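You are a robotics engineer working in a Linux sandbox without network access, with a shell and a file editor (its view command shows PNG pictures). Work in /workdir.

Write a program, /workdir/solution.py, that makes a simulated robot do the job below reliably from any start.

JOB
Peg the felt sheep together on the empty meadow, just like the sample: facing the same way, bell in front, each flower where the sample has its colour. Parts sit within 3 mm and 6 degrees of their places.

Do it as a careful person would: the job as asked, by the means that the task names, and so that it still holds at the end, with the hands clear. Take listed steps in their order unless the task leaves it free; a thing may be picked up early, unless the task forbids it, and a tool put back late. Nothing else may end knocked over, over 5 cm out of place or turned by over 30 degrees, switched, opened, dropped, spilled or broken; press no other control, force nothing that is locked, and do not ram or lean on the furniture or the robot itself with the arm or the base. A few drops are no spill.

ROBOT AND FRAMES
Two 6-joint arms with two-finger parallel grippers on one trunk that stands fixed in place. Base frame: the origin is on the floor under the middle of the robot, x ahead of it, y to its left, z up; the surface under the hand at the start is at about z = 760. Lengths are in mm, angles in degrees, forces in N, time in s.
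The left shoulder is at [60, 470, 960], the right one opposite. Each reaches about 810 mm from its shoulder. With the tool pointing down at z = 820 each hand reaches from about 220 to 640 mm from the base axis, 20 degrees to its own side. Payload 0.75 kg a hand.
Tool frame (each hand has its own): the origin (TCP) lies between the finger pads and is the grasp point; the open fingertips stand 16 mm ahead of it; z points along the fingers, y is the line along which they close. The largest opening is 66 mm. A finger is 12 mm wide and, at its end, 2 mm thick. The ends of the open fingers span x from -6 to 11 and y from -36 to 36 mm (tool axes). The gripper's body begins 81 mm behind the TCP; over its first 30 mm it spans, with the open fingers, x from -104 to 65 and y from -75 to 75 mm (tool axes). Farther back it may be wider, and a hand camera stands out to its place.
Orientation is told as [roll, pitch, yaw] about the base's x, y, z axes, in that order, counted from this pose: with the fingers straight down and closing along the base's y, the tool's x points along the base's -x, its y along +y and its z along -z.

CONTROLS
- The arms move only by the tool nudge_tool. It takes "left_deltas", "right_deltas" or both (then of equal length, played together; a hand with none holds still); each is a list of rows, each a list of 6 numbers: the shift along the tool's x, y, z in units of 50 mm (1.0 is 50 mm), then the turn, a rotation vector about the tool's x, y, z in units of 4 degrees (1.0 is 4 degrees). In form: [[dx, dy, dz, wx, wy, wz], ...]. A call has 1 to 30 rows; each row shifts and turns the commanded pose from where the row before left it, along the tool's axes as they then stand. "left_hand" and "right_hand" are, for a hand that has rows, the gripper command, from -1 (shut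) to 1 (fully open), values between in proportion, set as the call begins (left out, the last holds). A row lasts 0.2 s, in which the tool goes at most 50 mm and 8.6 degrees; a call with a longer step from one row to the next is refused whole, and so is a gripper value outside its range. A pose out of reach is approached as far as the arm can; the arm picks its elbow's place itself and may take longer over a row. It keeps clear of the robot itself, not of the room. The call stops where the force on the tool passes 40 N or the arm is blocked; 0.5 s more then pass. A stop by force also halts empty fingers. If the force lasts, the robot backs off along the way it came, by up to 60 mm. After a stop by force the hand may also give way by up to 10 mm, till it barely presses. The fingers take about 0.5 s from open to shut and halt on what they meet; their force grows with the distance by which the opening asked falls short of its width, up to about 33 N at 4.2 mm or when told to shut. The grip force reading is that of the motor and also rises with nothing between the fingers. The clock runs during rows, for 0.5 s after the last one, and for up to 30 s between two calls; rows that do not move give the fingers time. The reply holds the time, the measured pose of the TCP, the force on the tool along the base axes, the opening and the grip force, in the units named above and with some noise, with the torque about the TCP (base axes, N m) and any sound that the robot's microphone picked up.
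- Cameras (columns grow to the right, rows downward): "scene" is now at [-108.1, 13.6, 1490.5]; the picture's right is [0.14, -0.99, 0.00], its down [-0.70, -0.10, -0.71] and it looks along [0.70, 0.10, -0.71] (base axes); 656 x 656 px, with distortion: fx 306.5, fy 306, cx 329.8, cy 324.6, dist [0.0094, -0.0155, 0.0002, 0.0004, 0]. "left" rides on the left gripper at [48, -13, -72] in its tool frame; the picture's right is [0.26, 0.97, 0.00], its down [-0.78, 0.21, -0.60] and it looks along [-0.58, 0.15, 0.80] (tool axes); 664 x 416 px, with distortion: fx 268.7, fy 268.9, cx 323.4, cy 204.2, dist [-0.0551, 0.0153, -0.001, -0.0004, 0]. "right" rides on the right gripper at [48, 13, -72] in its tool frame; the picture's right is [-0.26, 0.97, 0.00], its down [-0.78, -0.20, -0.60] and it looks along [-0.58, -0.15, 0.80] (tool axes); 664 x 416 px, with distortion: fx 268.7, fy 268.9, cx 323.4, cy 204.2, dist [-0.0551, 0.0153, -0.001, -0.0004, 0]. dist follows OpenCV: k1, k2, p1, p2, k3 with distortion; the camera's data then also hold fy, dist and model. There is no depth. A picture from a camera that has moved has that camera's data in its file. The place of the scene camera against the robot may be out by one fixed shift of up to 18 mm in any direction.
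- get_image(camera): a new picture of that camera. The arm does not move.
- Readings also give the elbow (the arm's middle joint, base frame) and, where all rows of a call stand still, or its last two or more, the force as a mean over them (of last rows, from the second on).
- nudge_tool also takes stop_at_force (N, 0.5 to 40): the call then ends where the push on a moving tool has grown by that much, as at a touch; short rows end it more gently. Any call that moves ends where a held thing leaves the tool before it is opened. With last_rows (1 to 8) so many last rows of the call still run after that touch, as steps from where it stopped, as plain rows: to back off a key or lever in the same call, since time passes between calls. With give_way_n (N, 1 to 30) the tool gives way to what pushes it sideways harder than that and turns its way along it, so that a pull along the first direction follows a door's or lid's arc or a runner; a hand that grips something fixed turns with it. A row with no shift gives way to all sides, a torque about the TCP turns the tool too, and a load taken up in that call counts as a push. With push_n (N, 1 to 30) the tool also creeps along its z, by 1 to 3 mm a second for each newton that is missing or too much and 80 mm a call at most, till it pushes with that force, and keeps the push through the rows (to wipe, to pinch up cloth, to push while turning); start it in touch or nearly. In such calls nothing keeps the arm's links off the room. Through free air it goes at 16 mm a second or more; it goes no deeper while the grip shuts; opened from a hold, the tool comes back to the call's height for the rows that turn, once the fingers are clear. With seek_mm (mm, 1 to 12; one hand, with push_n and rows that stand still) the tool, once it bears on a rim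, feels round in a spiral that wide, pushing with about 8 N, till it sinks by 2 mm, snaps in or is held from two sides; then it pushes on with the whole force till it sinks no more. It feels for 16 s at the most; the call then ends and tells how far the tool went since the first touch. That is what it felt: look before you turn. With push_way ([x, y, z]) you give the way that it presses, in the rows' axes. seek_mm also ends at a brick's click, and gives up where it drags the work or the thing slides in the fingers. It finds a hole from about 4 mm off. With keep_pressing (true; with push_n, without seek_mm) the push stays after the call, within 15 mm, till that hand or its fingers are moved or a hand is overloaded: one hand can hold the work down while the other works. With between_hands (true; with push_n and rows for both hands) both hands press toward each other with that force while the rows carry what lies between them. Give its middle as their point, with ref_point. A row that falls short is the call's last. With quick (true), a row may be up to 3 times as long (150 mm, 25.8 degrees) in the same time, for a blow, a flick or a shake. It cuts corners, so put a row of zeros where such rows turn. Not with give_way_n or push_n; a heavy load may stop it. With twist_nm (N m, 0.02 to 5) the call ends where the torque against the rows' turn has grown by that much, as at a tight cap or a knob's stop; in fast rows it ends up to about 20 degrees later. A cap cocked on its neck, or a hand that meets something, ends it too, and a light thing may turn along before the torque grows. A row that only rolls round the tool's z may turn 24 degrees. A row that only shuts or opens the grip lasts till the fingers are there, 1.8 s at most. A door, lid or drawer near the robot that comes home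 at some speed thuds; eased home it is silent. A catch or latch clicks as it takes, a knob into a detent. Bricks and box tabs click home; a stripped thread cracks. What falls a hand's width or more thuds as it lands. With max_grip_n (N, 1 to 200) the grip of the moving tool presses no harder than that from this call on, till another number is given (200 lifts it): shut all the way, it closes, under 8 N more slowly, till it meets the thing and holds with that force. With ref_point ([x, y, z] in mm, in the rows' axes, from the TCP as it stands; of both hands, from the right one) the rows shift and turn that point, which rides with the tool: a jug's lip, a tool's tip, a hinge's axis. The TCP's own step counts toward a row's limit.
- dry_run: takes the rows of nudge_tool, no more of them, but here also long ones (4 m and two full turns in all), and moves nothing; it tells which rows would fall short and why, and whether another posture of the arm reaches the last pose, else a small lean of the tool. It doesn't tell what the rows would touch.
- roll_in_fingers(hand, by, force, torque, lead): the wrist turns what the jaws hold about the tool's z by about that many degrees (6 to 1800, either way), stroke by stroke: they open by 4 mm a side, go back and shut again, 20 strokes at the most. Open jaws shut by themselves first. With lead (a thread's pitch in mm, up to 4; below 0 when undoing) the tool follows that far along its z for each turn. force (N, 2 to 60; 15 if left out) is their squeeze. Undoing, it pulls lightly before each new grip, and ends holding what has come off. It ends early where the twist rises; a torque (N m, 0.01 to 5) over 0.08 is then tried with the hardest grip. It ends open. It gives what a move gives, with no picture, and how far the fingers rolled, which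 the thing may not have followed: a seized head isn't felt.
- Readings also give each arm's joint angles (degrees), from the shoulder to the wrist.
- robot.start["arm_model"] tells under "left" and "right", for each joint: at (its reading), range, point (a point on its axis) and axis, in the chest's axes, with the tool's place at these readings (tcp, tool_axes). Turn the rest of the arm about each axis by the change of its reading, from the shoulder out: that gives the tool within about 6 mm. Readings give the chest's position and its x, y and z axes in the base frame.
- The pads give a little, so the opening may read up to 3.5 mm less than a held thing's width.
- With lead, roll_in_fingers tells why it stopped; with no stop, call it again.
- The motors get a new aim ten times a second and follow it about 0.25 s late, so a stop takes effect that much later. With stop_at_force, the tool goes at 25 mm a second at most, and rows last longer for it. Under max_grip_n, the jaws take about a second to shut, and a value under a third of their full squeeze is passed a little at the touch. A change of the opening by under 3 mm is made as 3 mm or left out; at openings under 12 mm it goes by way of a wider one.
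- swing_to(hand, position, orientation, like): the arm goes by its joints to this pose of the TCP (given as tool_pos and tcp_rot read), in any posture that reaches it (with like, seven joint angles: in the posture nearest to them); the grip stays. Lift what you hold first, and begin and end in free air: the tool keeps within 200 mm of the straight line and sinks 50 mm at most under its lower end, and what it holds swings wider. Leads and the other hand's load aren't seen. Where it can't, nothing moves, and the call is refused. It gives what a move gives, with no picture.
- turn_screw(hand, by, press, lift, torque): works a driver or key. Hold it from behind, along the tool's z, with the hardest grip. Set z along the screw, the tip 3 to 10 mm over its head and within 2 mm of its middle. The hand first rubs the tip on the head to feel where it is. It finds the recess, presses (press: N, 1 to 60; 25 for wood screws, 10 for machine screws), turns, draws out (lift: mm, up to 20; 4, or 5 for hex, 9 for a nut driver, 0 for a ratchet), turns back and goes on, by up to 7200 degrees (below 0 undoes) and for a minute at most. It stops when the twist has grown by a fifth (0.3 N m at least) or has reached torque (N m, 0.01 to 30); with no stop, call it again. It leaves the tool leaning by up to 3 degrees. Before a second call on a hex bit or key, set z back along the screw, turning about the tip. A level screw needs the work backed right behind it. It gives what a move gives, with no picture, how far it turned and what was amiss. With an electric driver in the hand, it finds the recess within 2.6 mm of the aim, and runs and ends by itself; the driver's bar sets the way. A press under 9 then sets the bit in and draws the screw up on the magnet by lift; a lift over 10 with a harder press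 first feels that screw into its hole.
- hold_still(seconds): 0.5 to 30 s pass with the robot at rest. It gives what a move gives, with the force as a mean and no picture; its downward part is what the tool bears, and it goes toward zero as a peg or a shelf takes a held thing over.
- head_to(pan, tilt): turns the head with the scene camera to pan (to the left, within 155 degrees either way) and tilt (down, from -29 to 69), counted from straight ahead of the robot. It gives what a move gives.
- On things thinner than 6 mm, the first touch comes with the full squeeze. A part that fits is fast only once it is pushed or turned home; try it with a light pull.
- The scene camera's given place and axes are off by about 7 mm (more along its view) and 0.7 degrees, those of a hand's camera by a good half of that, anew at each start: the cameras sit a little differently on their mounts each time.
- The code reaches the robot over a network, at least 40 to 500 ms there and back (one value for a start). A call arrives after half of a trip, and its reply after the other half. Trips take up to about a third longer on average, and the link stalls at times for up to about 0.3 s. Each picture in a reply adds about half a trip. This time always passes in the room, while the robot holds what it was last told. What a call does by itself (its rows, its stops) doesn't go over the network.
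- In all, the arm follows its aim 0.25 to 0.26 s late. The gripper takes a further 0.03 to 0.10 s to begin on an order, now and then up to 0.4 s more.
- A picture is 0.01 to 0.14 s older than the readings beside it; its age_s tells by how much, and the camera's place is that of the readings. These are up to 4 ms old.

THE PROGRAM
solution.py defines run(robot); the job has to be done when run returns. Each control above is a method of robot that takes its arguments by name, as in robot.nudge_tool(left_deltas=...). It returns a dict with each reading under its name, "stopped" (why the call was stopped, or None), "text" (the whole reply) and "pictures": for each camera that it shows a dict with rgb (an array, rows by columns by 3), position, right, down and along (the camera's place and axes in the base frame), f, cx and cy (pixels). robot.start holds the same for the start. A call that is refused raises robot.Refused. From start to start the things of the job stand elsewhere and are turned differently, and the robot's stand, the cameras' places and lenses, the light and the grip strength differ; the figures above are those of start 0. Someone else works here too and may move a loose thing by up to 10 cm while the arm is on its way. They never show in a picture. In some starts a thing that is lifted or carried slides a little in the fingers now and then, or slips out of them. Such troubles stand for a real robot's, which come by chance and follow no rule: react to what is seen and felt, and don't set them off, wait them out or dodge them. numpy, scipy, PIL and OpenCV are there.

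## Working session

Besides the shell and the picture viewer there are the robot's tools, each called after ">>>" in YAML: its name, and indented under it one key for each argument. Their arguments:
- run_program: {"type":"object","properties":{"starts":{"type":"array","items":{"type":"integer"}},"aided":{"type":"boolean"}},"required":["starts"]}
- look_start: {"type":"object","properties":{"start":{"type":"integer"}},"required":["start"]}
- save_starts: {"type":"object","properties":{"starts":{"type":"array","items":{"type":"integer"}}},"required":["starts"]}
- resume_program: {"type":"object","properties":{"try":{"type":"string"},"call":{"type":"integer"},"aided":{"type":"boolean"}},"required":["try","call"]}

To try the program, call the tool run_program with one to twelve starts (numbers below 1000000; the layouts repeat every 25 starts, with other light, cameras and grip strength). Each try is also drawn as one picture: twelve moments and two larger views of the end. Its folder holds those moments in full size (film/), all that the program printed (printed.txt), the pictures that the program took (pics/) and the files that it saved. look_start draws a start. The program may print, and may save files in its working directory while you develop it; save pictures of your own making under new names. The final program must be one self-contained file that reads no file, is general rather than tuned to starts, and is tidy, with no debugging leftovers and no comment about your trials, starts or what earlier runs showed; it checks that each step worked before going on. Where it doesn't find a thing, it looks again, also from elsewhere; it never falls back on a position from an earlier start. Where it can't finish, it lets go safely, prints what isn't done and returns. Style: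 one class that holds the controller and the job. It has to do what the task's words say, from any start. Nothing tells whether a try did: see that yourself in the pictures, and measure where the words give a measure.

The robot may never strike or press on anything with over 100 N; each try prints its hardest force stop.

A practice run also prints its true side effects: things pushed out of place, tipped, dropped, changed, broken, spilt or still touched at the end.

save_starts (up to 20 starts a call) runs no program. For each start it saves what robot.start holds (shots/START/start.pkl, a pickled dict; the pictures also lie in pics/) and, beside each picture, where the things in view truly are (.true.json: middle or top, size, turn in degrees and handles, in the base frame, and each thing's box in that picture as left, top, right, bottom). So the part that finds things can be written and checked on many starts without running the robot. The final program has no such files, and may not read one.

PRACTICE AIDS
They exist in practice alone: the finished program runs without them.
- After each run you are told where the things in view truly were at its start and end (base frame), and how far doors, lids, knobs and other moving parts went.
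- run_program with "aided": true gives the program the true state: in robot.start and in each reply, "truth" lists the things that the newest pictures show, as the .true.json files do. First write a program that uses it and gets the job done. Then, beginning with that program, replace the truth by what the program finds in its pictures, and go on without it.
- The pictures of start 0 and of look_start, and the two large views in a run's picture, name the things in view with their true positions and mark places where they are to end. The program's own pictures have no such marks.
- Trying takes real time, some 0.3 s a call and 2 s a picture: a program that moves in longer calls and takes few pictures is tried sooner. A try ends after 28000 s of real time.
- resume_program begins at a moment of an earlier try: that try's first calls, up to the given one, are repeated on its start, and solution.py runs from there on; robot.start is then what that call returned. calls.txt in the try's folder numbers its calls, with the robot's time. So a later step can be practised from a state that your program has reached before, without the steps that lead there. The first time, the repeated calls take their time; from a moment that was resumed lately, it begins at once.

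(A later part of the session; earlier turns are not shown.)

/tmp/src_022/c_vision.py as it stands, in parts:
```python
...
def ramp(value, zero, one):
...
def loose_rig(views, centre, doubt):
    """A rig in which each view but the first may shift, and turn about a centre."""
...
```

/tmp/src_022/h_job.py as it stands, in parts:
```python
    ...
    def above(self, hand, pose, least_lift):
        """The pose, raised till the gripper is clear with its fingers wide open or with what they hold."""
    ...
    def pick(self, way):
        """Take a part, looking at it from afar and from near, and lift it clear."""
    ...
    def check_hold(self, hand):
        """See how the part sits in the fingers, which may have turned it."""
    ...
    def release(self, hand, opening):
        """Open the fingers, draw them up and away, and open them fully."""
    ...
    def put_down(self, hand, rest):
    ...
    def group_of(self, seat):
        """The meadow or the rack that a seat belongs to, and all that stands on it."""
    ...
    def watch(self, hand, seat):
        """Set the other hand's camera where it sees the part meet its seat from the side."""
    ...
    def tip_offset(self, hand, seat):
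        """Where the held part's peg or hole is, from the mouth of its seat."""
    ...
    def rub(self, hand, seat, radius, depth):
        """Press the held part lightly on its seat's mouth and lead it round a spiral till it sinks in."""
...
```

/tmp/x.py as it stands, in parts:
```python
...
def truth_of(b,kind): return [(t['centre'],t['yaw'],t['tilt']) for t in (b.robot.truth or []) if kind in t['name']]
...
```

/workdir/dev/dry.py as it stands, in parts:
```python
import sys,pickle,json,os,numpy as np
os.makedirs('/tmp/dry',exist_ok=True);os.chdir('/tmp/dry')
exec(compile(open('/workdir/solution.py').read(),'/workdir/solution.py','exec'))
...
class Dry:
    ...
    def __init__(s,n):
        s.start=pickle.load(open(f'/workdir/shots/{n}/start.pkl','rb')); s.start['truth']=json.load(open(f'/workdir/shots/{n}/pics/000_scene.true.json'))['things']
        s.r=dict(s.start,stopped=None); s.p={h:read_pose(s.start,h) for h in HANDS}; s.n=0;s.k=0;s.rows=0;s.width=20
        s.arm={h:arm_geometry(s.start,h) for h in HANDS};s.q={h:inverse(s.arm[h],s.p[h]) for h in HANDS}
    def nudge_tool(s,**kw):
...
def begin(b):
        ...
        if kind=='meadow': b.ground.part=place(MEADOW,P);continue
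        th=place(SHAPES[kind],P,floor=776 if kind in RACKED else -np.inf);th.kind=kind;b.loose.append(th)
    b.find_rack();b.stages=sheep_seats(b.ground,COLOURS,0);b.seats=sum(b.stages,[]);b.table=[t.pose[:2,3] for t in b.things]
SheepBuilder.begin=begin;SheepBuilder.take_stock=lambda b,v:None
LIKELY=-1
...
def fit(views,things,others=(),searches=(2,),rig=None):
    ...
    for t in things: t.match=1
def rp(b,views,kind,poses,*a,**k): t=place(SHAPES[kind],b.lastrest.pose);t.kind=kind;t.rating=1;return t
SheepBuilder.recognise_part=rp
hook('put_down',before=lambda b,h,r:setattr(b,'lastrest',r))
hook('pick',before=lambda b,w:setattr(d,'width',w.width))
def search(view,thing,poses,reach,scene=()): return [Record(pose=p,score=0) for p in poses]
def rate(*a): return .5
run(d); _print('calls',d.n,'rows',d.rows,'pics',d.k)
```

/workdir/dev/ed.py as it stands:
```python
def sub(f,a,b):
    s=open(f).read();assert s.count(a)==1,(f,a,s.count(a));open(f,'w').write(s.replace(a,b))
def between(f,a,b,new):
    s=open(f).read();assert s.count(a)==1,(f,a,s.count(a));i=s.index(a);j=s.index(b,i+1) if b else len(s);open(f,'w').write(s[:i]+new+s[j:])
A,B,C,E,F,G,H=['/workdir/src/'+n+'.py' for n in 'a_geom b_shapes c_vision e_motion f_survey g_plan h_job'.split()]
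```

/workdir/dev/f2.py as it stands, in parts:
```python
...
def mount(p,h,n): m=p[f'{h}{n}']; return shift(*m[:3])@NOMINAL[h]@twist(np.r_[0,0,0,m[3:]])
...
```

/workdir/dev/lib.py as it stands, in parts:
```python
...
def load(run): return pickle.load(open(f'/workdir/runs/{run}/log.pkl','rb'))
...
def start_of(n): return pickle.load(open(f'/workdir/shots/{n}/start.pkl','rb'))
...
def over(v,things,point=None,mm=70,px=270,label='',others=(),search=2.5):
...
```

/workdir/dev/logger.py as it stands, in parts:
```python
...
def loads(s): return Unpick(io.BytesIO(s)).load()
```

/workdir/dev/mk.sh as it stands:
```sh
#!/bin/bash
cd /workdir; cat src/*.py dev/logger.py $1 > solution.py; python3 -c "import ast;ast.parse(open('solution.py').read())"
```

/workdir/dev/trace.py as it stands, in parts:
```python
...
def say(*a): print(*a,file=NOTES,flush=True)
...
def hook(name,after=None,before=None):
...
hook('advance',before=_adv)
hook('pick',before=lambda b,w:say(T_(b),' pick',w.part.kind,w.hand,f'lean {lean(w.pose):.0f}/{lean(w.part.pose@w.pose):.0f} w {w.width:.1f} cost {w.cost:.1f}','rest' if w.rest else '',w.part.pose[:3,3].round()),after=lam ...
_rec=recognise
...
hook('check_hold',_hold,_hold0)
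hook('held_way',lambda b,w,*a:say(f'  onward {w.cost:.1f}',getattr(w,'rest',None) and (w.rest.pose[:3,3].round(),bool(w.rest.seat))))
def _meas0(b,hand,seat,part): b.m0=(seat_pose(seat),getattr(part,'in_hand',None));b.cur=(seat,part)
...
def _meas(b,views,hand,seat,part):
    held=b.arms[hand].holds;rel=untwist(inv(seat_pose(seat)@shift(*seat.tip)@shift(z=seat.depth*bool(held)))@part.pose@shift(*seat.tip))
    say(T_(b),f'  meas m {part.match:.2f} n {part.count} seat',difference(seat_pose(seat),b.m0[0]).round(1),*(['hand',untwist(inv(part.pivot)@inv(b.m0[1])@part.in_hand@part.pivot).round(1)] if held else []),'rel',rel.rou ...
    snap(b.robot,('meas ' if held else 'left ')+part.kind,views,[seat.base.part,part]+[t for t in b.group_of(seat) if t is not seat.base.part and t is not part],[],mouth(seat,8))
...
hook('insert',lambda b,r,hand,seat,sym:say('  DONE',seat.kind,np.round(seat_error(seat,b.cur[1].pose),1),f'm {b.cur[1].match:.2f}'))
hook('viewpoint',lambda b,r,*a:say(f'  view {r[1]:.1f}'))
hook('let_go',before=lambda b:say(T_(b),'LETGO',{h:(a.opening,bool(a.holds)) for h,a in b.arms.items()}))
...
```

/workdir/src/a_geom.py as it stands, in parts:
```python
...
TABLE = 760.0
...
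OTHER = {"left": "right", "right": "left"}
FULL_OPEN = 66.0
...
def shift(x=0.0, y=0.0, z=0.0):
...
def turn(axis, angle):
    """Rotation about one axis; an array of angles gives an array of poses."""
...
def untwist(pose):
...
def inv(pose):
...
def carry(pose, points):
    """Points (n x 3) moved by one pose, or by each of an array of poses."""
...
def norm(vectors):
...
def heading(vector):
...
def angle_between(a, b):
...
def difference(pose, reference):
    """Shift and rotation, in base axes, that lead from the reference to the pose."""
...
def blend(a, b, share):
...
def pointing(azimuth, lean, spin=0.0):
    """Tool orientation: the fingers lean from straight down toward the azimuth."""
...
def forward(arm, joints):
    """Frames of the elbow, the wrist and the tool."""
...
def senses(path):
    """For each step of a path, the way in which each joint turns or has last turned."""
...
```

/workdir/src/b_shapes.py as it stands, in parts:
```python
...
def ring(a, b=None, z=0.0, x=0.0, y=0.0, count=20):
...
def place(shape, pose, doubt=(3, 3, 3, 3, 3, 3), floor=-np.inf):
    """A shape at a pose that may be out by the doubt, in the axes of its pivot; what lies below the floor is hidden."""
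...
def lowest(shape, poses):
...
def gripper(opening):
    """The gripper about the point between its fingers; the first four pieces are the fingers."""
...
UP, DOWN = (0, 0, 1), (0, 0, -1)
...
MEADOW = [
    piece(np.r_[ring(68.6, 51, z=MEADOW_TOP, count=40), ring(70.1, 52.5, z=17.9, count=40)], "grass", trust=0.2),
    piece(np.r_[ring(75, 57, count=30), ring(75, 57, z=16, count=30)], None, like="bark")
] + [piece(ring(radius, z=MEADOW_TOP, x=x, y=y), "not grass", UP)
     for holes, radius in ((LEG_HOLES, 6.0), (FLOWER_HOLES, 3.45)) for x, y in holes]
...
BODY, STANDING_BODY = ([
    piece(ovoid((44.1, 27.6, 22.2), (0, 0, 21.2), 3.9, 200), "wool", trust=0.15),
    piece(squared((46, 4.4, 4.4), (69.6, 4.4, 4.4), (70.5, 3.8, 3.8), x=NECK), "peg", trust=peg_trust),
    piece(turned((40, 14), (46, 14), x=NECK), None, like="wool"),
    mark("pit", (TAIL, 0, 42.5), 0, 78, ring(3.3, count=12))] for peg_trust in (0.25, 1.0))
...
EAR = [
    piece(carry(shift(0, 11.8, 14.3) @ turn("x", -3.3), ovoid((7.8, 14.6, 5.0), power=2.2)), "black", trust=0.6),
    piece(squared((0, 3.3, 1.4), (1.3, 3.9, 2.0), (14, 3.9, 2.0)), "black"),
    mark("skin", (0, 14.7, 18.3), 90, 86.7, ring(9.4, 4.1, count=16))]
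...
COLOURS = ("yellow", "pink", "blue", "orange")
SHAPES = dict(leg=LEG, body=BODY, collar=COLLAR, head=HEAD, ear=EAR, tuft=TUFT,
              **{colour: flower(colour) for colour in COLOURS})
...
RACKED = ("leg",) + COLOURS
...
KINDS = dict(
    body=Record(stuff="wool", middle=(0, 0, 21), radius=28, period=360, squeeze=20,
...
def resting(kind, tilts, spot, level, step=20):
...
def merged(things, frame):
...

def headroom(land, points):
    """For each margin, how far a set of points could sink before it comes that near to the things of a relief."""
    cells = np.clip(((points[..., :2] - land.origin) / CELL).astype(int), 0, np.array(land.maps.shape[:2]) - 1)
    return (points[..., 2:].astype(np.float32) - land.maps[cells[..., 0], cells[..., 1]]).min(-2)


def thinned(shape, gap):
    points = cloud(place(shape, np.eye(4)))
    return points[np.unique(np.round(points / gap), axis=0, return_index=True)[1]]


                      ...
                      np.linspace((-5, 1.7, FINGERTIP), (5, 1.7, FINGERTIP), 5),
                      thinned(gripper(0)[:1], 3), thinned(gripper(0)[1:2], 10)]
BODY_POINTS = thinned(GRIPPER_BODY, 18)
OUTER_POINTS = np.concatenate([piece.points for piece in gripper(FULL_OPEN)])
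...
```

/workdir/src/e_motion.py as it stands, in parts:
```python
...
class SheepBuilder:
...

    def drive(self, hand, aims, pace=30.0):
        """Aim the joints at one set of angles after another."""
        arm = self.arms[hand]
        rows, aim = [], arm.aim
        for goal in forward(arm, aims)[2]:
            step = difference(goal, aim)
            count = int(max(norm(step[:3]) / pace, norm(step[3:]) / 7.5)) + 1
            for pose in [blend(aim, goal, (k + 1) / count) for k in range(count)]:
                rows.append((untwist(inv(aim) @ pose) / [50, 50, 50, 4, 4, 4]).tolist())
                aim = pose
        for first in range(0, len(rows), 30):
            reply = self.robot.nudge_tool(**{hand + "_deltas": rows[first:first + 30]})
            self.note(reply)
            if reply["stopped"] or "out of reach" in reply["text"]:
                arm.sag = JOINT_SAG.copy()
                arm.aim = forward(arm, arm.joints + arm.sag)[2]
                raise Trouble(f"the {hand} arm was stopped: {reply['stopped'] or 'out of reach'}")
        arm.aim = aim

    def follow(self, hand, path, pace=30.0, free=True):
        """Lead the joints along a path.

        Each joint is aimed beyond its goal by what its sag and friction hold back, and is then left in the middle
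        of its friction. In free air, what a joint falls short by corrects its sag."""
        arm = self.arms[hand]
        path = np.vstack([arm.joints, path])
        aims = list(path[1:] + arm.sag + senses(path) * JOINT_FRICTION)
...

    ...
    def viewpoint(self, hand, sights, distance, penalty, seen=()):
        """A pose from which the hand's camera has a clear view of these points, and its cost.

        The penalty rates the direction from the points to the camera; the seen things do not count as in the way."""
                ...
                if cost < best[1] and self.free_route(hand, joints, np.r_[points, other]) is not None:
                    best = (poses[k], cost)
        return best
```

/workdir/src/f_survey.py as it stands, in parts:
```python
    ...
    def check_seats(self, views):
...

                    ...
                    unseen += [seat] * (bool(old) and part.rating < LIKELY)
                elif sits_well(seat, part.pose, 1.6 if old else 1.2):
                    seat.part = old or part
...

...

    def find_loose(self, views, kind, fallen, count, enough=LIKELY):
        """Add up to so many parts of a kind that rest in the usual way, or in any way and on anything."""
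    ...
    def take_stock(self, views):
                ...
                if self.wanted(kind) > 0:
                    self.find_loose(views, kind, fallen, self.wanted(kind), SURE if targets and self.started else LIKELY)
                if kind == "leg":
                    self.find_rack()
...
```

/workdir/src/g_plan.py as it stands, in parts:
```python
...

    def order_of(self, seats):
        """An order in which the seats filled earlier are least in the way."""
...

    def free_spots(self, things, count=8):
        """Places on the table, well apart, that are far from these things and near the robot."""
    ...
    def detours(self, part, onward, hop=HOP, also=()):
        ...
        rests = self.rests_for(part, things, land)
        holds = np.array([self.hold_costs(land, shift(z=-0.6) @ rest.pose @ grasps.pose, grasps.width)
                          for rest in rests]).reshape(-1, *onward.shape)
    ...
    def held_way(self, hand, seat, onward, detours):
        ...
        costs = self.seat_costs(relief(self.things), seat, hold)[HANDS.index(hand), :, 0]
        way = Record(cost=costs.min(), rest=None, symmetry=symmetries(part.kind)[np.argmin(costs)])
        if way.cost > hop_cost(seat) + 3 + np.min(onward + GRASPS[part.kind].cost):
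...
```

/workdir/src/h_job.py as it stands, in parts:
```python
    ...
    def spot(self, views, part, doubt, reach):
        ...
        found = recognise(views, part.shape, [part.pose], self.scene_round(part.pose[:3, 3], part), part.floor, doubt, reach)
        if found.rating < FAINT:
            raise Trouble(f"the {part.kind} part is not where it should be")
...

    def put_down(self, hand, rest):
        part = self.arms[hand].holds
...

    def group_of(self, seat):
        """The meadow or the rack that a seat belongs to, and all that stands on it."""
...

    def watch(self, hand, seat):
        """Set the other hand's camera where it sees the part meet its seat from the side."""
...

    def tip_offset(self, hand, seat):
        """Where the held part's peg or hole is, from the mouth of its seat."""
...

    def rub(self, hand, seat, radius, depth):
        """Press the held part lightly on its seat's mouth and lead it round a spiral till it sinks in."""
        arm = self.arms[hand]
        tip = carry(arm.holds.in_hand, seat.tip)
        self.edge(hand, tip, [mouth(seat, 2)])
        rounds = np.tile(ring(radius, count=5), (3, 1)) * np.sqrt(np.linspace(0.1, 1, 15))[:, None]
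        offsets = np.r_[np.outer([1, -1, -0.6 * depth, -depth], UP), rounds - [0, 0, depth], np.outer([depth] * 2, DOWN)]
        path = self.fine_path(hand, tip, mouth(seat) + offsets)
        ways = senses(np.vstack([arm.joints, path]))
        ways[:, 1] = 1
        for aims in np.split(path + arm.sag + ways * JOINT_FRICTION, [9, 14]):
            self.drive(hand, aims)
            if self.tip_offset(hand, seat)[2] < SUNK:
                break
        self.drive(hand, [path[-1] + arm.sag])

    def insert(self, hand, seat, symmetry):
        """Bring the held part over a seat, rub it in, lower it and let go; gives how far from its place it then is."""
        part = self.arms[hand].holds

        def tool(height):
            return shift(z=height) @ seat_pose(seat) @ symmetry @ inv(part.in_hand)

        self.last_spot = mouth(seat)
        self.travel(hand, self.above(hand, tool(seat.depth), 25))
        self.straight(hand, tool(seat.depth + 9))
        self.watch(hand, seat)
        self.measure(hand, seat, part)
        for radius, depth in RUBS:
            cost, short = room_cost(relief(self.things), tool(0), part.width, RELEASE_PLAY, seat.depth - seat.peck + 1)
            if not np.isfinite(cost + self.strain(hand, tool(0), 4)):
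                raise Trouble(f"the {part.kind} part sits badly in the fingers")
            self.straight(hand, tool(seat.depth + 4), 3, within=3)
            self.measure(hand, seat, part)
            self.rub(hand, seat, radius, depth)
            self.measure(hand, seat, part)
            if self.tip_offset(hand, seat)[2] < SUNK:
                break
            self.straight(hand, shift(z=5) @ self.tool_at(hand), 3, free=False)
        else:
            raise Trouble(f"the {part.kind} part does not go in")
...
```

```bash
cd /workdir && python3 - <<'EOF'
exec(open('/workdir/dev/ed.py').read())
sub(F,'''                    self.find_loose(views, kind, fallen, self.wanted(kind), SURE if targets and self.started else LIKELY)
''','''                    lenient = len(targets) < 4 if fallen else kind in RACKED
                    self.find_loose(views, kind, fallen, self.wanted(kind), LIKELY if lenient else SURE)
''')
sub(F,"1.6 if old else 1.2","1.6 if old or seat.tries > 3 else 1.2")
sub(F,"def find_loose(self, views, kind, fallen, count, enough=LIKELY):","def find_loose(self, views, kind, fallen, count, enough):")
between(G,"    def order_of(","    def free_spots(",'''    def order_of(self, seats, earlier):
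        """An order for the seats of a stage in which those filled first are least in the way."""
        def cost_as_last(seat):
            others = [stand_in(other) for other in earlier + seats if other is not seat]
            return np.min(self.onward_costs(seat, self.built + others) + GRASPS[seat.kind].cost) + 0.5 * (seat.kind in COLOURS)

        seats, order = list(seats), []
        while len(seats) > 1:
            order.insert(0, min(seats, key=cost_as_last))
            seats.remove(order[0])
        return seats + order

''')
sub(G,"Record(cost=costs.min(), rest=None, symmetry=","Record(cost=costs.min(), rest=Record(seat=seat), symmetry=")
between(E,"    def drive(","    def follow(",'''    def drive(self, hand, aims, pace=30.0):
        """Aim the joints at one set of angles after another."""
        if not np.isfinite(aims).all():
            raise Trouble(f"the {hand} arm cannot reach")
        arm = self.arms[hand]
        poses = [arm.aim]
        for goal in forward(arm, aims)[2]:
            step = difference(goal, poses[-1])
            count = int(max(norm(step[:3]) / pace, norm(step[3:]) / 7.5)) + 1
            poses += [blend(poses[-1], goal, (k + 1) / count) for k in range(count)]
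        for first in range(0, len(poses) - 1, 30):
            stretch = poses[first:first + 31]
            rows = [(untwist(inv(a) @ b) / [50, 50, 50, 4, 4, 4]).tolist() for a, b in zip(stretch, stretch[1:])]
            reply = self.robot.nudge_tool(**{hand + "_deltas": rows})
            self.note(reply)
            arm.aim, stop = stretch[-1], reply["stopped"] or "out of reach" * ("out of reach" in reply["text"])
            if stop:
                arm.sag = JOINT_SAG.copy()
                arm.aim = forward(arm, arm.joints + arm.sag)[2]
            if arm.holds and ("left the tool" in stop or arm.opening < 0.15 * arm.holds.width):
                self.last_spot, part, arm.holds = np.r_[arm.holds.pose[:2, 3], TABLE], arm.holds, None
                raise Trouble(f"the {part.kind} part slipped out of the fingers")
            if stop:
                raise Trouble(f"the {hand} arm was stopped: {stop}")

''')
sub(H,"if found.rating < FAINT:","if found.rating < FAINT or found.match < 0.4:")
between(H,"    def put_down(","    def group_of(",'''    def put_down(self, hand, way):
        """Put the held part into the seat or on the place that a way leads to, and see that it stays there."""
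        part = self.arms[hand].holds
        if not np.isfinite(way.cost):
            raise Trouble(f"the {part.kind} part has nowhere to go")
        if way.rest.seat:
            return self.insert(hand, way.rest.seat, way.symmetry)
        tool, info = way.rest.pose @ way.symmetry @ inv(part.in_hand), KINDS[part.kind]
        self.lay(hand, shift(z=room_cost(way.land, tool, part.width, RELEASE_PLAY)[1]) @ tool)
        self.loose.remove(part)
        middle, view = carry(way.rest.pose, info.middle), self.look(hand)
        for poses in ([way.rest.pose], resting(part.kind, info.usual + info.fallen, middle, self.level_at(middle))):
            found = self.recognise_part([view], part.kind, poses, reach=12)
            if found.rating > SURE:
                return self.loose.append(found)
        raise Trouble(f"the {part.kind} part is not where it was put")

    def lay(self, hand, tool):
        """Bring the tool down to a pose from above and let go."""
        self.last_spot = np.r_[tool[:2, 3], TABLE]
        self.travel(hand, self.above(hand, tool, 25))
        self.straight(hand, shift(z=5) @ tool)
        self.edge(hand, np.zeros(3), [tool[:3, 3] + [0, 0, z] for z in (3, 1, -1)], free=False)
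        self.release(hand, self.arms[hand].holds.width + RELEASE_PLAY)

''')
between(H,"    def watch(","    def tip_offset(",'''    def watch(self, hand, seat, earlier):
        """Set the other hand's camera where it sees the part meet its seat from the side, but not from earlier directions.

        Gives the direction from the seat to that camera."""
        other, side, tip = OTHER[hand], self.tool_at(hand)[:3, 1], carry(self.arms[hand].holds.pose, seat.tip)

        def penalty(back):
            return (2 * (1 - np.abs(back @ side)) + 3 * np.abs(back[:, 2] - 0.4)
                    + sum(2 * ramp(back @ direction, 0.8, 0.97) for direction in earlier))

        sights = np.r_[mouth(seat) + ring(7, z=1, count=6), tip + ring(7, z=4, count=6), [tip + [0, 0, 12]]]
        pose = self.viewpoint(other, sights, 140, penalty, [seat.base.part])
        if pose is not None:
            self.travel(other, pose)
        direction = carry(self.tool_at(other), self.arms[other].mount[:3, 3]) - mouth(seat)
        return direction / norm(direction)

    def measure(self, hand, seat, part):
        """Fit the work, and then a seat's base and the part at it, to the pictures of both hands."""
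        views = [self.look(hand), self.look(OTHER[hand])]
        base, centre, held = seat.base.part, mouth(seat), self.arms[hand].holds
        group = [thing for thing in self.group_of(seat) if thing is not part]
        others = self.scene_round(centre, part, *group)
        base.shape = STANDING_BODY if base.shape is BODY else base.shape
        whole = place(merged(group, group[0].pose), group[0].pose, (4, 4, 3, 1, 1, 2))
        whole.pivot = shift(*carry(inv(whole.pose), centre))
        fit(views, [whole], others + [part], (14, 8, 4), loose_rig(views, centre, (3, 3, 3, 0.4, 0.4, 0.4)))
        if whole.match < 0.25:
            raise Trouble(f"the place of the {part.kind} part is not where it should be")
        move_with(group, whole.pose)
        if base is group[0]:
            base, rest = whole, []
            whole.doubt = np.array([1.5, 1.5, 1.5, 0.5, 0.5, 1])
        else:
            rest = [place(merged([thing for thing in group if thing is not base], whole.pose), whole.pose, [1e-3] * 6)]
            base.doubt = np.array([1.5, 1.5, 0.7, 1.5, 1.5, 2.5])
        if not held:
            part.pose = seat_pose(seat) @ part.on_seat
        part.doubt = np.array([1.5, 0.7, 1.5, 3, 6, 3] if held else [1.5, 1.5, 3, 4, 4, 4])
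        fit(views, [base, part] + rest, others, (12,) * (part.kind == "body") + (8, 5, 3, 2),
            loose_rig(views, centre, (1.5, 1.5, 1.5, 0.3, 0.3, 0.3)))
        move_with(group, whole.pose)
        if part.match < 0.3:
            raise Trouble(f"the {part.kind} part is not seen where it should be")
        if held:
            part.in_hand = inv(self.tool_at(hand)) @ part.pose
        return views

''')
between(H,"    def rub(",None,'''    def rub(self, hand, seat, radius, depth):
        """Press the held part lightly on its seat's mouth and lead it round ever wider loops till it sinks in.

        The arm gives under the push, so each loop is aimed against the drift so far."""
        arm = self.arms[hand]
        tip = carry(arm.holds.in_hand, seat.tip)
        self.edge(hand, tip, [mouth(seat, 2)])
        start, path, aim = arm.joints, [arm.joints], mouth(seat, -depth)
        press = np.r_[np.outer([depth + 1, depth - 1, 0.4 * depth], UP), ring(0.4 * radius, count=4)]
        for offsets in [press] + [ring(share * radius, count=5) for share in (0.7, 0.85, 1.0)]:
            last, path = path[-1], self.fine_path(hand, tip, aim + np.r_[offsets, np.zeros((2, 3))], start)
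            ways = senses(np.vstack([last, path]))
            ways[:, 1] = 1
            self.drive(hand, path + arm.sag + ways * JOINT_FRICTION)
            offset = self.tip_offset(hand, seat)
            if offset[2] < SUNK:
                break
            aim = aim - offset * [0.8, 0.8, 0]
        self.drive(hand, [path[-1] + arm.sag])

    def lower(self, hand, seat, goal):
        """Lower the held part till its peg or hole is this high over its seat's mouth; tells whether it went down."""
        heights = np.linspace(self.tip_offset(hand, seat)[2], goal, int(seat.depth / 2.5) + 1)[1:]
        self.edge(hand, carry(self.arms[hand].holds.in_hand, seat.tip), [mouth(seat, z) for z in heights], free=False)
        return self.tip_offset(hand, seat)[2] < max(goal / 2, -7)

    def insert(self, hand, seat, symmetry):
        """Bring the held part over a seat, rub it in, lower it, let go and see where it is."""
        part, directions = self.arms[hand].holds, []

        def tool(height):
            return shift(z=height) @ seat_pose(seat) @ symmetry @ inv(part.in_hand)

        self.last_spot = np.r_[mouth(seat)[:2], TABLE]
        self.travel(hand, self.above(hand, tool(seat.depth), 25))
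        self.straight(hand, tool(seat.depth + 9))
        for count, (radius, depth) in enumerate(RUBS):
            if count != 1:
                directions.append(self.watch(hand, seat, directions[-2:]))
                self.measure(hand, seat, part)
            cost, short = room_cost(relief(self.things), tool(0), part.width, RELEASE_PLAY, seat.depth - seat.peck + 1)
            if not np.isfinite(cost + self.strain(hand, tool(0), 4)):
                raise Trouble(f"the {part.kind} part sits badly in the fingers")
            self.straight(hand, tool(seat.depth + 4), 3, within=3)
            self.measure(hand, seat, part)
            self.rub(hand, seat, radius, depth)
            self.measure(hand, seat, part)
            if self.tip_offset(hand, seat)[2] < SUNK and self.lower(hand, seat, (short or -1) - seat.depth):
                break
            self.straight(hand, shift(z=5 - min(self.tip_offset(hand, seat)[2], 0)) @ self.tool_at(hand), 3, free=False)
        else:
            raise Trouble(f"the {part.kind} part does not go in")
        self.release(hand, part.width + RELEASE_PLAY)
        part.pose, part.on_seat, part.floor, part.upset = seat_pose(seat) @ symmetry, symmetry, seat_floor(seat), False
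        self.measure(hand, seat, part)
        group = self.group_of(seat)
        level = shift(*group[0].pose[:2, 3], TABLE) @ turn("z", heading(group[0].pose[:2, 0]))
        move_with(group + [part] * (part not in group), level)

    # ------------------------------------------------------------ the job

    def advance(self, seat):
        """Take a part and put it into a seat, or down where it can be taken better."""
        onward = self.onward_costs(seat, self.things)
        way = self.choose_way(seat, onward)
        if not np.isfinite(way.cost):
            raise Trouble(f"no {seat.kind} part is in reach")
        self.failures.append((seat.kind, way.pose))
        if self.pick(way):
            part, then = way.part, self.held_way(way.hand, seat, onward, way.detours)
            self.put_down(way.hand, then)
            if then.rest.seat is seat:
                if part.match < 0.45 or not sits_well(seat, part.pose):
                    raise Trouble(f"the {seat.kind} part does not sit well")
                self.loose.remove(part)
                seat.part = part
        self.failures.pop()

    def fetch_early(self, part):
        """Bring a part nearer if the growing sheep would stand in the way to it."""
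        seat = [seat for seat in self.seats if seat.kind == part.kind][-1]
        sheep, picks = [stand_in(other) for other in self.seats[:self.seats.index(seat)]], self.pick_costs(part)
        if self.pick_costs(part, sheep).min() > picks.min() + 2:
            detours = self.detours(part, self.onward_costs(seat, self.built + sheep), also=sheep)
            way = best_way(part, picks + detours.costs)
            if np.isfinite(way.cost) and self.pick(way):
                self.put_down(way.hand, self.best_rest(way.hand, detours))

    def put_away(self, hand):
        """Put down the held part where it can be taken again, or else anyhow on a free place of the table."""
        part = self.arms[hand].holds
        seat = next(seat for seat in self.seats if seat.kind == part.kind and not seat.part)
        with contextlib.suppress(Trouble):
            self.straight(hand, self.above(hand, self.tool_at(hand), 20), free=False)
            self.check_hold(hand)
            self.put_down(hand, self.best_rest(hand, self.detours(part, self.onward_costs(seat, self.things)), 6.0))
        for spot, lean in itertools.product(self.free_spots(self.things), (10, 35)):
            if self.arms[hand].holds:
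                tool = shift(*spot) @ pointing(heading(spot - self.arms[hand].shoulder), lean)
                low = min(lowest(part.shape, tool @ part.in_hand), lowest(gripper(FULL_OPEN), tool))
                with contextlib.suppress(Trouble):
                    self.lay(hand, shift(z=TABLE + 1 - low) @ tool)

    def let_go(self):
        """Put down what a hand still holds, and leave both hands open and clear."""
        for hand, arm in self.arms.items():
            if arm.holds:
                self.put_away(hand)
            if arm.holds or arm.opening < FULL_OPEN - 3:
                self.release(hand, arm.opening + RELEASE_PLAY)

    def review(self):
        self.let_go()
        self.take_stock(self.overview(self.ground.part.pose[:3, 3], STANCES[:4]))

    def attempt(self, step, *arguments):
        """Do a step; if it does not work, let go and take stock again."""
        for step in [functools.partial(step, *arguments)] + [self.review] * 3:
            try:
                return step()
            except (Trouble, self.robot.Refused) as trouble:
                print(f"{trouble}; looking again")
        raise Trouble("the arms cannot go on")

    def next_seat(self):
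        """The first empty seat that has all that it rests on, and has not been given up."""
        for seat in self.seats:
            needs = RESTS_ON.get(seat.kind, ())
            if not seat.part and seat.base.part and seat.tries < MOST_TRIES and all(
                    other.part for other in self.seats if other.kind in needs):
                return seat
        return None

    def build(self):
        """Find everything, fill one seat after another, and look the sheep over."""
        self.take_stock(self.begin())
        self.seats = []
        for stage in self.stages:
            self.seats += self.order_of(stage, self.seats)
        for part in [part for part in self.loose if part.kind not in RACKED]:
            if part in self.loose:
                self.attempt(self.fetch_early, part)
        while seat := self.next_seat():
            seat.tries += 1
            self.attempt(self.advance, seat)
            if not self.next_seat():
                self.attempt(self.review)

    def work(self):
        """Do the job as far as it goes, take the hands away and tell how it went."""
        for step in (self.build, self.let_go, lambda: self.park("left"), lambda: self.park("right")):
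            try:
                step()
            except (Trouble, self.robot.Refused) as trouble:
                print(trouble)
        missing = [seat.kind for seat in self.seats if not seat.part] if self.seats else ["the whole sheep"]
        print("not done: " + ", ".join(missing) if missing else "the sheep is finished")


def run(robot):
    SheepBuilder(robot).work()
''')
sub(E,'''clear view of these points, and its cost.
''','''clear view of these points, if there is one.
''')
sub(E,'''                    best = (poses[k], cost)
        return best''','''                    best = (poses[k], cost)
        return best[0]''')
T='/workdir/dev/trace.py'
sub(T,"'rest' if w.rest else ''","'rest' if w.detours else ''")
sub(T,'''say(f'  onward {w.cost:.1f}',getattr(w,'rest',None) and (w.rest.pose[:3,3].round(),bool(w.rest.seat))))''','''say(f'  onward {w.cost:.1f}',hasattr(w,'land') and (untwist(w.rest.pose).round(),bool(w.rest.seat))))''')
sub(T,"hook('viewpoint',lambda b,r,*a:say(f'  view {r[1]:.1f}'))","hook('viewpoint',lambda b,r,*a:r is None and say('  NOVIEW'))\nhook('lower',lambda b,r,h,s,g:say('   lower',round(g,1),b.tip_offset(h,s).round(1),r))\ndef _d0(b,*a): b.t0=time.time()\nhook('detours',lambda b,r,*a:say(f'  detours {len(r.rests)} best {r.values.min(initial=99):.1f} in {time.time()-b.t0:.0f}s'),_d0)\n_fit0=fit\ndef fit(views,things,others=(),searches=(8,4,2.5,2),rig=None):\n    _fit0(views,things,others,searches,rig)\n    if searches==(14,8,4): fit.whole=things[0].match\nfit.whole=0")
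sub(T,"f'  meas m {part.match:.2f} n","f'  meas w {fit0.whole:.2f} m {part.match:.2f} n")
sub(T,"fit.whole=things[0].match\nfit.whole=0","fit0.whole=things[0].match\nfit0=Record(whole=0)")
D='/workdir/dev/dry.py'
sub(D,"s.r=dict(s.start,stopped=None)","s.r=dict(s.start,stopped=None,text='')")
sub(D,"th.kind=kind;b.loose","th.kind=kind;th.upset=False;b.loose")
sub(D,"t.kind=kind;t.rating=1;return t","t.kind=kind;t.rating=1;t.upset=t.pose[2,2]<.7;return t")
sub(D,"setattr(b,'lastrest',r))","setattr(b,'lastrest',r.rest))")
sub(D,"sheep_seats(b.ground,COLOURS,0)","sheep_seats(b.ground,COLOURS,int(sys.argv[2]))")
sub(D,"os.makedirs('/tmp/dry',exist_ok=True);os.chdir('/tmp/dry')","DD=f'/tmp/dry/{int(sys.argv[1]):02d}_{sys.argv[2]}';os.makedirs(DD,exist_ok=True);os.chdir(DD)")
sub(D,"def rate(*a): return .5","def rate(*a): return .5\nLogged.save=lambda s:None\nkeep=snap=lambda *a:None\nSheepBuilder.overview=lambda *a:[]")
EOF
grep -n "facing" /workdir/runs/013_start*/*.txt | head -3; bash dev/mk.sh dev/trace.py; time OMP_NUM_THREADS=1 python3 dev/dry.py 6 0; grep -v "edge\|meas\|spot\|hold\|grip\|RUB\|lower\|DONE" /tmp/dry/06_0/notes.txt | cut -c1-150
```

```text
calls 233 rows 2311 pics 110
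[t11 c2] SEAT yellow 0 try 1
[t11 c2]  pick yellow left lean 50/50 w 22.0 cost 2.4  [347.  -9. 764.]
  onward 1.8 False
[t62 c35] SEAT leg 1 try 1
[t62 c35]  pick leg right lean 40/40 w 11.0 cost 1.8  [462.  49. 764.]
  onward 1.2 False
[t121 c70] SEAT leg 2 try 1
[t121 c70]  pick leg right lean 45/45 w 11.0 cost 2.3  [433.  77. 764.]
  onward 1.7 False
[t169 c102] SEAT pink 3 try 1
[t169 c102]  pick pink left lean 35/35 w 22.0 cost 1.5  [377.  21. 764.]
  onward 1.0 False
[t234 c137] SEAT blue 4 try 1
[t234 c137]  pick blue right lean 35/35 w 22.0 cost 1.3  [375. -37. 764.]
  onward 0.8 False
[t296 c172] SEAT leg 5 try 1
[t296 c172]  pick leg right lean 40/40 w 11.0 cost 1.6  [489.  76. 764.]
  onward 0.6 False
[t350 c206] SEAT leg 6 try 1
[t350 c206]  pick leg right lean 40/40 w 11.0 cost 2.4  [460. 104. 764.]
  onward 0.9 False
[t405 c240] SEAT orange 7 try 1
[t405 c240]  pick orange right lean 25/25 w 22.0 cost 0.7  [405.  -8. 764.]
  onward 0.5 False
[t459 c274] SEAT body 8 try 1
[t459 c274]  pick body right lean 30/30 w 55.0 cost 2.4  [ 528. -202.  760.]
  onward 1.1 False
[t504 c306] SEAT tuft 9 try 1
[t504 c306]  pick tuft left lean 50/50 w 19.4 cost 3.3  [632. 184. 760.]
  onward 2.0 False
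[t579 c343] SEAT collar 10 try 1
  detours 236 best 99.0 in 32s
TROUBLE no collar part is in reach
no collar part is in reach; looking again
[t579 c343] LETGO {'left': (66.0, False), 'right': (66.0, False)}
[t579 c343] SEAT collar 10 try 2
  detours 236 best 99.0 in 32s
TROUBLE no collar part is in reach
no collar part is in reach; looking again
[t579 c343] LETGO {'left': (66.0, False), 'right': (66.0, False)}
[t579 c343] SEAT collar 10 try 3
  detours 236 best 99.0 in 31s
TROUBLE no collar part is in reach
no collar part is in reach; looking again
[t579 c343] LETGO {'left': (66.0, False), 'right': (66.0, False)}
[t579 c343] SEAT collar 10 try 4
  detours 236 best 99.0 in 32s
TROUBLE no collar part is in reach
no collar part is in reach; looking again
[t579 c343] LETGO {'left': (66.0, False), 'right': (66.0, False)}
[t579 c343] SEAT collar 10 try 5
  detours 236 best 99.0 in 33s
TROUBLE no collar part is in reach
no collar part is in reach; looking again
[t579 c343] LETGO {'left': (66.0, False), 'right': (66.0, False)}
[t579 c343] SEAT collar 10 try 6
  detours 236 best 99.0 in 31s
TROUBLE no collar part is in reach
no collar part is in reach; looking again
[t579 c343] LETGO {'left': (66.0, False), 'right': (66.0, False)}
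[t579 c343] SEAT collar 10 try 7
  detours 236 best 99.0 in 31s
TROUBLE no collar part is in reach
no collar part is in reach; looking again
[t579 c343] LETGO {'left': (66.0, False), 'right': (66.0, False)}
QUIT
END 578.6999999999962 270.3123700618744
real	4m31.424s
user	4m12.292s
sys	0m18.286s
```

```bash
cd /workdir && cat > dev/r4.py <<'EOF'
exec(open('dev/rep.py').read())
for run in sorted(glob.glob('runs/019*')):
    run=run.split('/')[-1];S=pickle.load(open(f'runs/{run}/states.pkl','rb'));b=loads(S[0][1]);n=int(run.split('start')[1])
    body=[s for s in b.seats if s.kind=='body'][0]
    print(run,heading(body.offset[:2,0]).round(),untwist(b.ground.part.pose).round(),[(t['centre'],t['yaw']) for t in truth_of(n) if 'meadow' in t['name']])
for n in range(25): print(n,[(t['name'],t['centre'],t['yaw']) for t in truth_of(n) if 'meadow' in t['name'] or 'sample' in t['name']])
print({k:len(g.cost) for k,g in GRASPS.items()})
EOF
OMP_NUM_THREADS=1 python3 dev/r4.py
```

```text
019_start0 0.0 [534. -57. 760.  -0.  -0. 136.] [([534.0, -56.0, 770.0], 136.0)]
019_start11 0.0 [603.  28. 760.  -0.  -0. -46.] [([607.0, 26.0, 770.0], -47.0)]
019_start2 0.0 [ 574.  -56.  760.    0.   -0. -140.] [([577.0, -51.0, 770.0], -140.0)]
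019_start4 0.0 [ 549.  -26.  760.   -0.    0. -131.] [([553.0, -30.0, 770.0], -131.0)]
019_start5 0.0 [407. -44. 760.  -0.  -0. -93.] [([412.0, -42.0, 770.0], -92.0)]
019_start6 0.0 [ 586.  -25.  760.   -0.   -0. -142.] [([586.0, -19.0, 770.0], -142.0)]
0 [('green meadow base', [534.0, -56.0, 770.0], 136.0)]
1 [('green meadow base', [581.0, -22.0, 770.0], -126.0)]
2 [('green meadow base', [577.0, -51.0, 770.0], -140.0)]
3 [('green meadow base', [575.0, -43.0, 770.0], -147.0)]
4 [('green meadow base', [553.0, -30.0, 770.0], -131.0)]
5 [('green meadow base', [412.0, -42.0, 770.0], -92.0)]
6 [('green meadow base', [586.0, -19.0, 770.0], -142.0)]
7 [('green meadow base', [430.0, -23.0, 770.0], -107.0)]
8 [('green meadow base', [570.0, -52.0, 770.0], -132.0)]
9 [('green meadow base', [588.0, -15.0, 770.0], -140.0)]
10 [('green meadow base', [554.0, -57.0, 770.0], 144.0)]
11 [('green meadow base', [607.0, 26.0, 770.0], -47.0)]
12 [('green meadow base', [552.0, -106.0, 770.0], -135.0)]
13 [('green meadow base', [550.0, -42.0, 770.0], -133.0)]
14 [('green meadow base', [403.0, 84.0, 770.0], -90.0)]
15 [('green meadow base', [521.0, -158.0, 770.0], -131.0)]
16 [('green meadow base', [555.0, -43.0, 770.0], -133.0)]
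17 [('green meadow base', [426.0, -25.0, 770.0], -99.0)]
18 [('green meadow base', [492.0, 45.0, 770.0], -101.0)]
19 [('green meadow base', [537.0, -31.0, 770.0], -139.0)]
20 [('green meadow base', [576.0, -121.0, 770.0], 47.0)]
21 [('green meadow base', [580.0, -86.0, 770.0], -147.0)]
22 [('green meadow base', [574.0, -8.0, 770.0], -44.0)]
23 [('green meadow base', [503.0, -42.0, 770.0], -134.0)]
24 [('green meadow base', [403.0, -18.0, 770.0], -81.0)]
{'body': 432, 'yellow': 1728, 'pink': 1728, 'blue': 1728, 'orange': 1728, 'collar': 2880, 'head': 1008, 'leg': 5184, 'ear': 3264, 'tuft': 3456}
```

```bash
cd /workdir && python3 - <<'EOF'
exec(open('/workdir/dev/ed.py').read())
sub(G,"shift(z=-0.6) @ rest.pose","rest.pose")
EOF
cat > dev/pl.py <<'EOF'
exec(open('/workdir/dev/lib.py').read())
def kind_of(n): return n.split()[0] if 'flower' in n else 'meadow' if 'meadow' in n else n.split()[-1]
def from_truth(n):
    b=SheepBuilder(Record(start=start_of(n)))
    for t in truth_of(n):
        kind=kind_of(t['name'])
        if kind not in KINDS and kind!='meadow': continue
        P=shift(t['centre'][0],t['centre'][1],760 if kind=='ear' else t['foot_top_z'][0])@turn('z',t['yaw'])
        if kind=='ear': P=P@turn('z',-6.6)@shift(0,-15.5,0.6)@turn('x',-28.4)@turn('y',-12.6);P=shift(z=760-lowest(EAR,P))@P
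        if kind=='meadow': b.ground.part=place(MEADOW,P);continue
        th=place(SHAPES[kind],P,floor=776 if kind in RACKED else -np.inf);th.kind=kind;th.upset=False;b.loose.append(th)
    b.find_rack();b.stages=sheep_seats(b.ground,COLOURS,0);b.seats=sum(b.stages,[]);b.table=[t.pose[:2,3] for t in b.things]
    return b
def lean(P): return angle_between(P[:3,2],np.array(DOWN))
def fill(b,seat,part): b.loose.remove(part);part.pose=seat_pose(seat);seat.part=part
def plan_all(n):
    b=from_truth(n);b.seats=[];out=[f'{n:2d}']
    for st in b.stages: b.seats+=b.order_of(st,b.seats)
    for seat in b.seats:
        if not any(p.kind==seat.kind for p in b.loose): out.append('NO '+seat.kind);seat.part=stand_in(seat);continue
        on=b.onward_costs(seat,b.things);txt=''
        for _ in range(4):
            seat.tries+=1;w=b.choose_way(seat,on);part=w.part
            txt+=f'{w.hand[0].upper()}{lean(part.pose@w.pose):.0f}:{w.cost:.1f}'
            if not np.isfinite(w.cost): break
            arm=b.arms[w.hand];arm.holds=part;part.in_hand=inv(w.pose);part.width=w.width;b.loose.remove(part)
            then=b.held_way(w.hand,seat,on,w.detours);arm.holds=None;b.loose.append(part)
            if then.rest.seat is seat: break
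            part.pose=then.rest.pose;txt+='^' if then.rest.seat else '~'
        out.append(seat.kind[:2]+' '+txt);fill(b,seat,part)
    print(' | '.join(out),flush=True)
if __name__=='__main__':
    for n in sys.argv[1:]: plan_all(int(n))
EOF
cat > dev/r5.py <<'EOF'
__name__='x';exec(open('dev/pl.py').read())
b=from_truth(6)
for s in b.seats[:10]: fill(b,s,[p for p in b.loose if p.kind==s.kind][0])
seat=b.seats[10];on=b.onward_costs(seat,b.things);part=[p for p in b.loose if p.kind=='collar'][0]
import cProfile,pstats
cProfile.run('d=b.detours(part,on)','/tmp/prof');pstats.Stats('/tmp/prof').sort_stats('tottime').print_stats(8);print(d.values.min(),len(FINGER_POINTS),len(BODY_POINTS),len(OUTER_POINTS))
EOF
OMP_NUM_THREADS=1 python3 dev/r5.py | tail -20
```

```text
Fri Dec 25 23:38:14 2026    /tmp/prof

         866316 function calls in 32.272 seconds

   Ordered by: internal time
   List reduced from 198 to 8 due to restriction <8>

   ncalls  tottime  percall  cumtime  percall filename:lineno(function)
      734   11.192    0.015   23.326    0.032 /tmp/all_src.py:511(headroom)
    24273    9.841    0.000    9.841    0.000 {method 'reduce' of 'numpy.ufunc' objects}
     2478    3.160    0.001    3.175    0.001 /tmp/all_src.py:57(carry)
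      705    2.782    0.004    5.582    0.008 /tmp/all_src.py:538(finger_points)
      235    0.893    0.004   30.449    0.130 /tmp/all_src.py:551(room_cost)
    11070    0.748    0.000    0.748    0.000 {method 'astype' of 'numpy.ndarray' objects}
     1410    0.161    0.000    0.344    0.000 /tmp/all_src.py:127(inverse)


6.279649939566687 389 274 76
```

```bash
cd /workdir && python3 - <<'EOF'
exec(open('/workdir/dev/ed.py').read())
between(B,"def headroom(","def thinned(",'''def headroom(land, points):
    """For each margin, how far a set of points could sink before it comes that near to the things of a relief."""
    size, points = land.maps.shape, np.moveaxis(points, -2, 0).astype(np.float32)
    rows, columns = (np.clip(((points[..., k] - land.origin[k]) / CELL).astype(int), 0, size[k] - 1) for k in (0, 1))
    return (points[..., 2:] - land.maps.reshape(-1, size[2]).take(rows * size[1] + columns, 0)).min(0)


''')
sub(B,'''                      thinned(gripper(0)[:1], 3), thinned(gripper(0)[1:2], 10)]
''','''                      [point for point in thinned(gripper(0)[:1], 3) if point[2] > 5],
                      [point for point in thinned(gripper(0)[:1], 6) if point[2] <= 5], thinned(gripper(0)[1:2], 14)]
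''')
EOF
OMP_NUM_THREADS=1 python3 dev/r5.py | tail -20
```

```text
Fri Dec 25 23:38:45 2026    /tmp/prof

         895676 function calls in 9.544 seconds

   Ordered by: internal time
   List reduced from 200 to 8 due to restriction <8>

   ncalls  tottime  percall  cumtime  percall filename:lineno(function)
      734    1.833    0.002    4.496    0.006 /tmp/all_src.py:511(headroom)
     2478    1.620    0.001    1.631    0.001 /tmp/all_src.py:57(carry)
      734    1.343    0.002    1.343    0.002 {method 'take' of 'numpy.ndarray' objects}
      705    1.271    0.002    2.551    0.004 /tmp/all_src.py:540(finger_points)
    24273    0.623    0.000    0.623    0.000 {method 'reduce' of 'numpy.ufunc' objects}
     2202    0.406    0.000    0.866    0.000 /tmp/all_src.py:514(<genexpr>)
    11804    0.353    0.000    0.353    0.000 {method 'astype' of 'numpy.ndarray' objects}
      235    0.326    0.001    7.845    0.033 /tmp/all_src.py:553(room_cost)


6.279649939566687 187 274 76
```

```bash
cd /workdir && export OMP_NUM_THREADS=1; time (python3 dev/pl.py 0 2 4 6 8 10 12 14 16 18 20 22 24 > /tmp/p0.txt 2>&1 & python3 dev/pl.py 1 3 5 7 9 11 13 15 17 19 21 23 > /tmp/p1.txt 2>&1; wait); sort -n /tmp/p0.txt /tmp/p1.txt | cut -c1-330
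```

```text
Still running in the background as job /tmp/bash_jobs.1000/3b01395ed5b9 (pid 7326).
```

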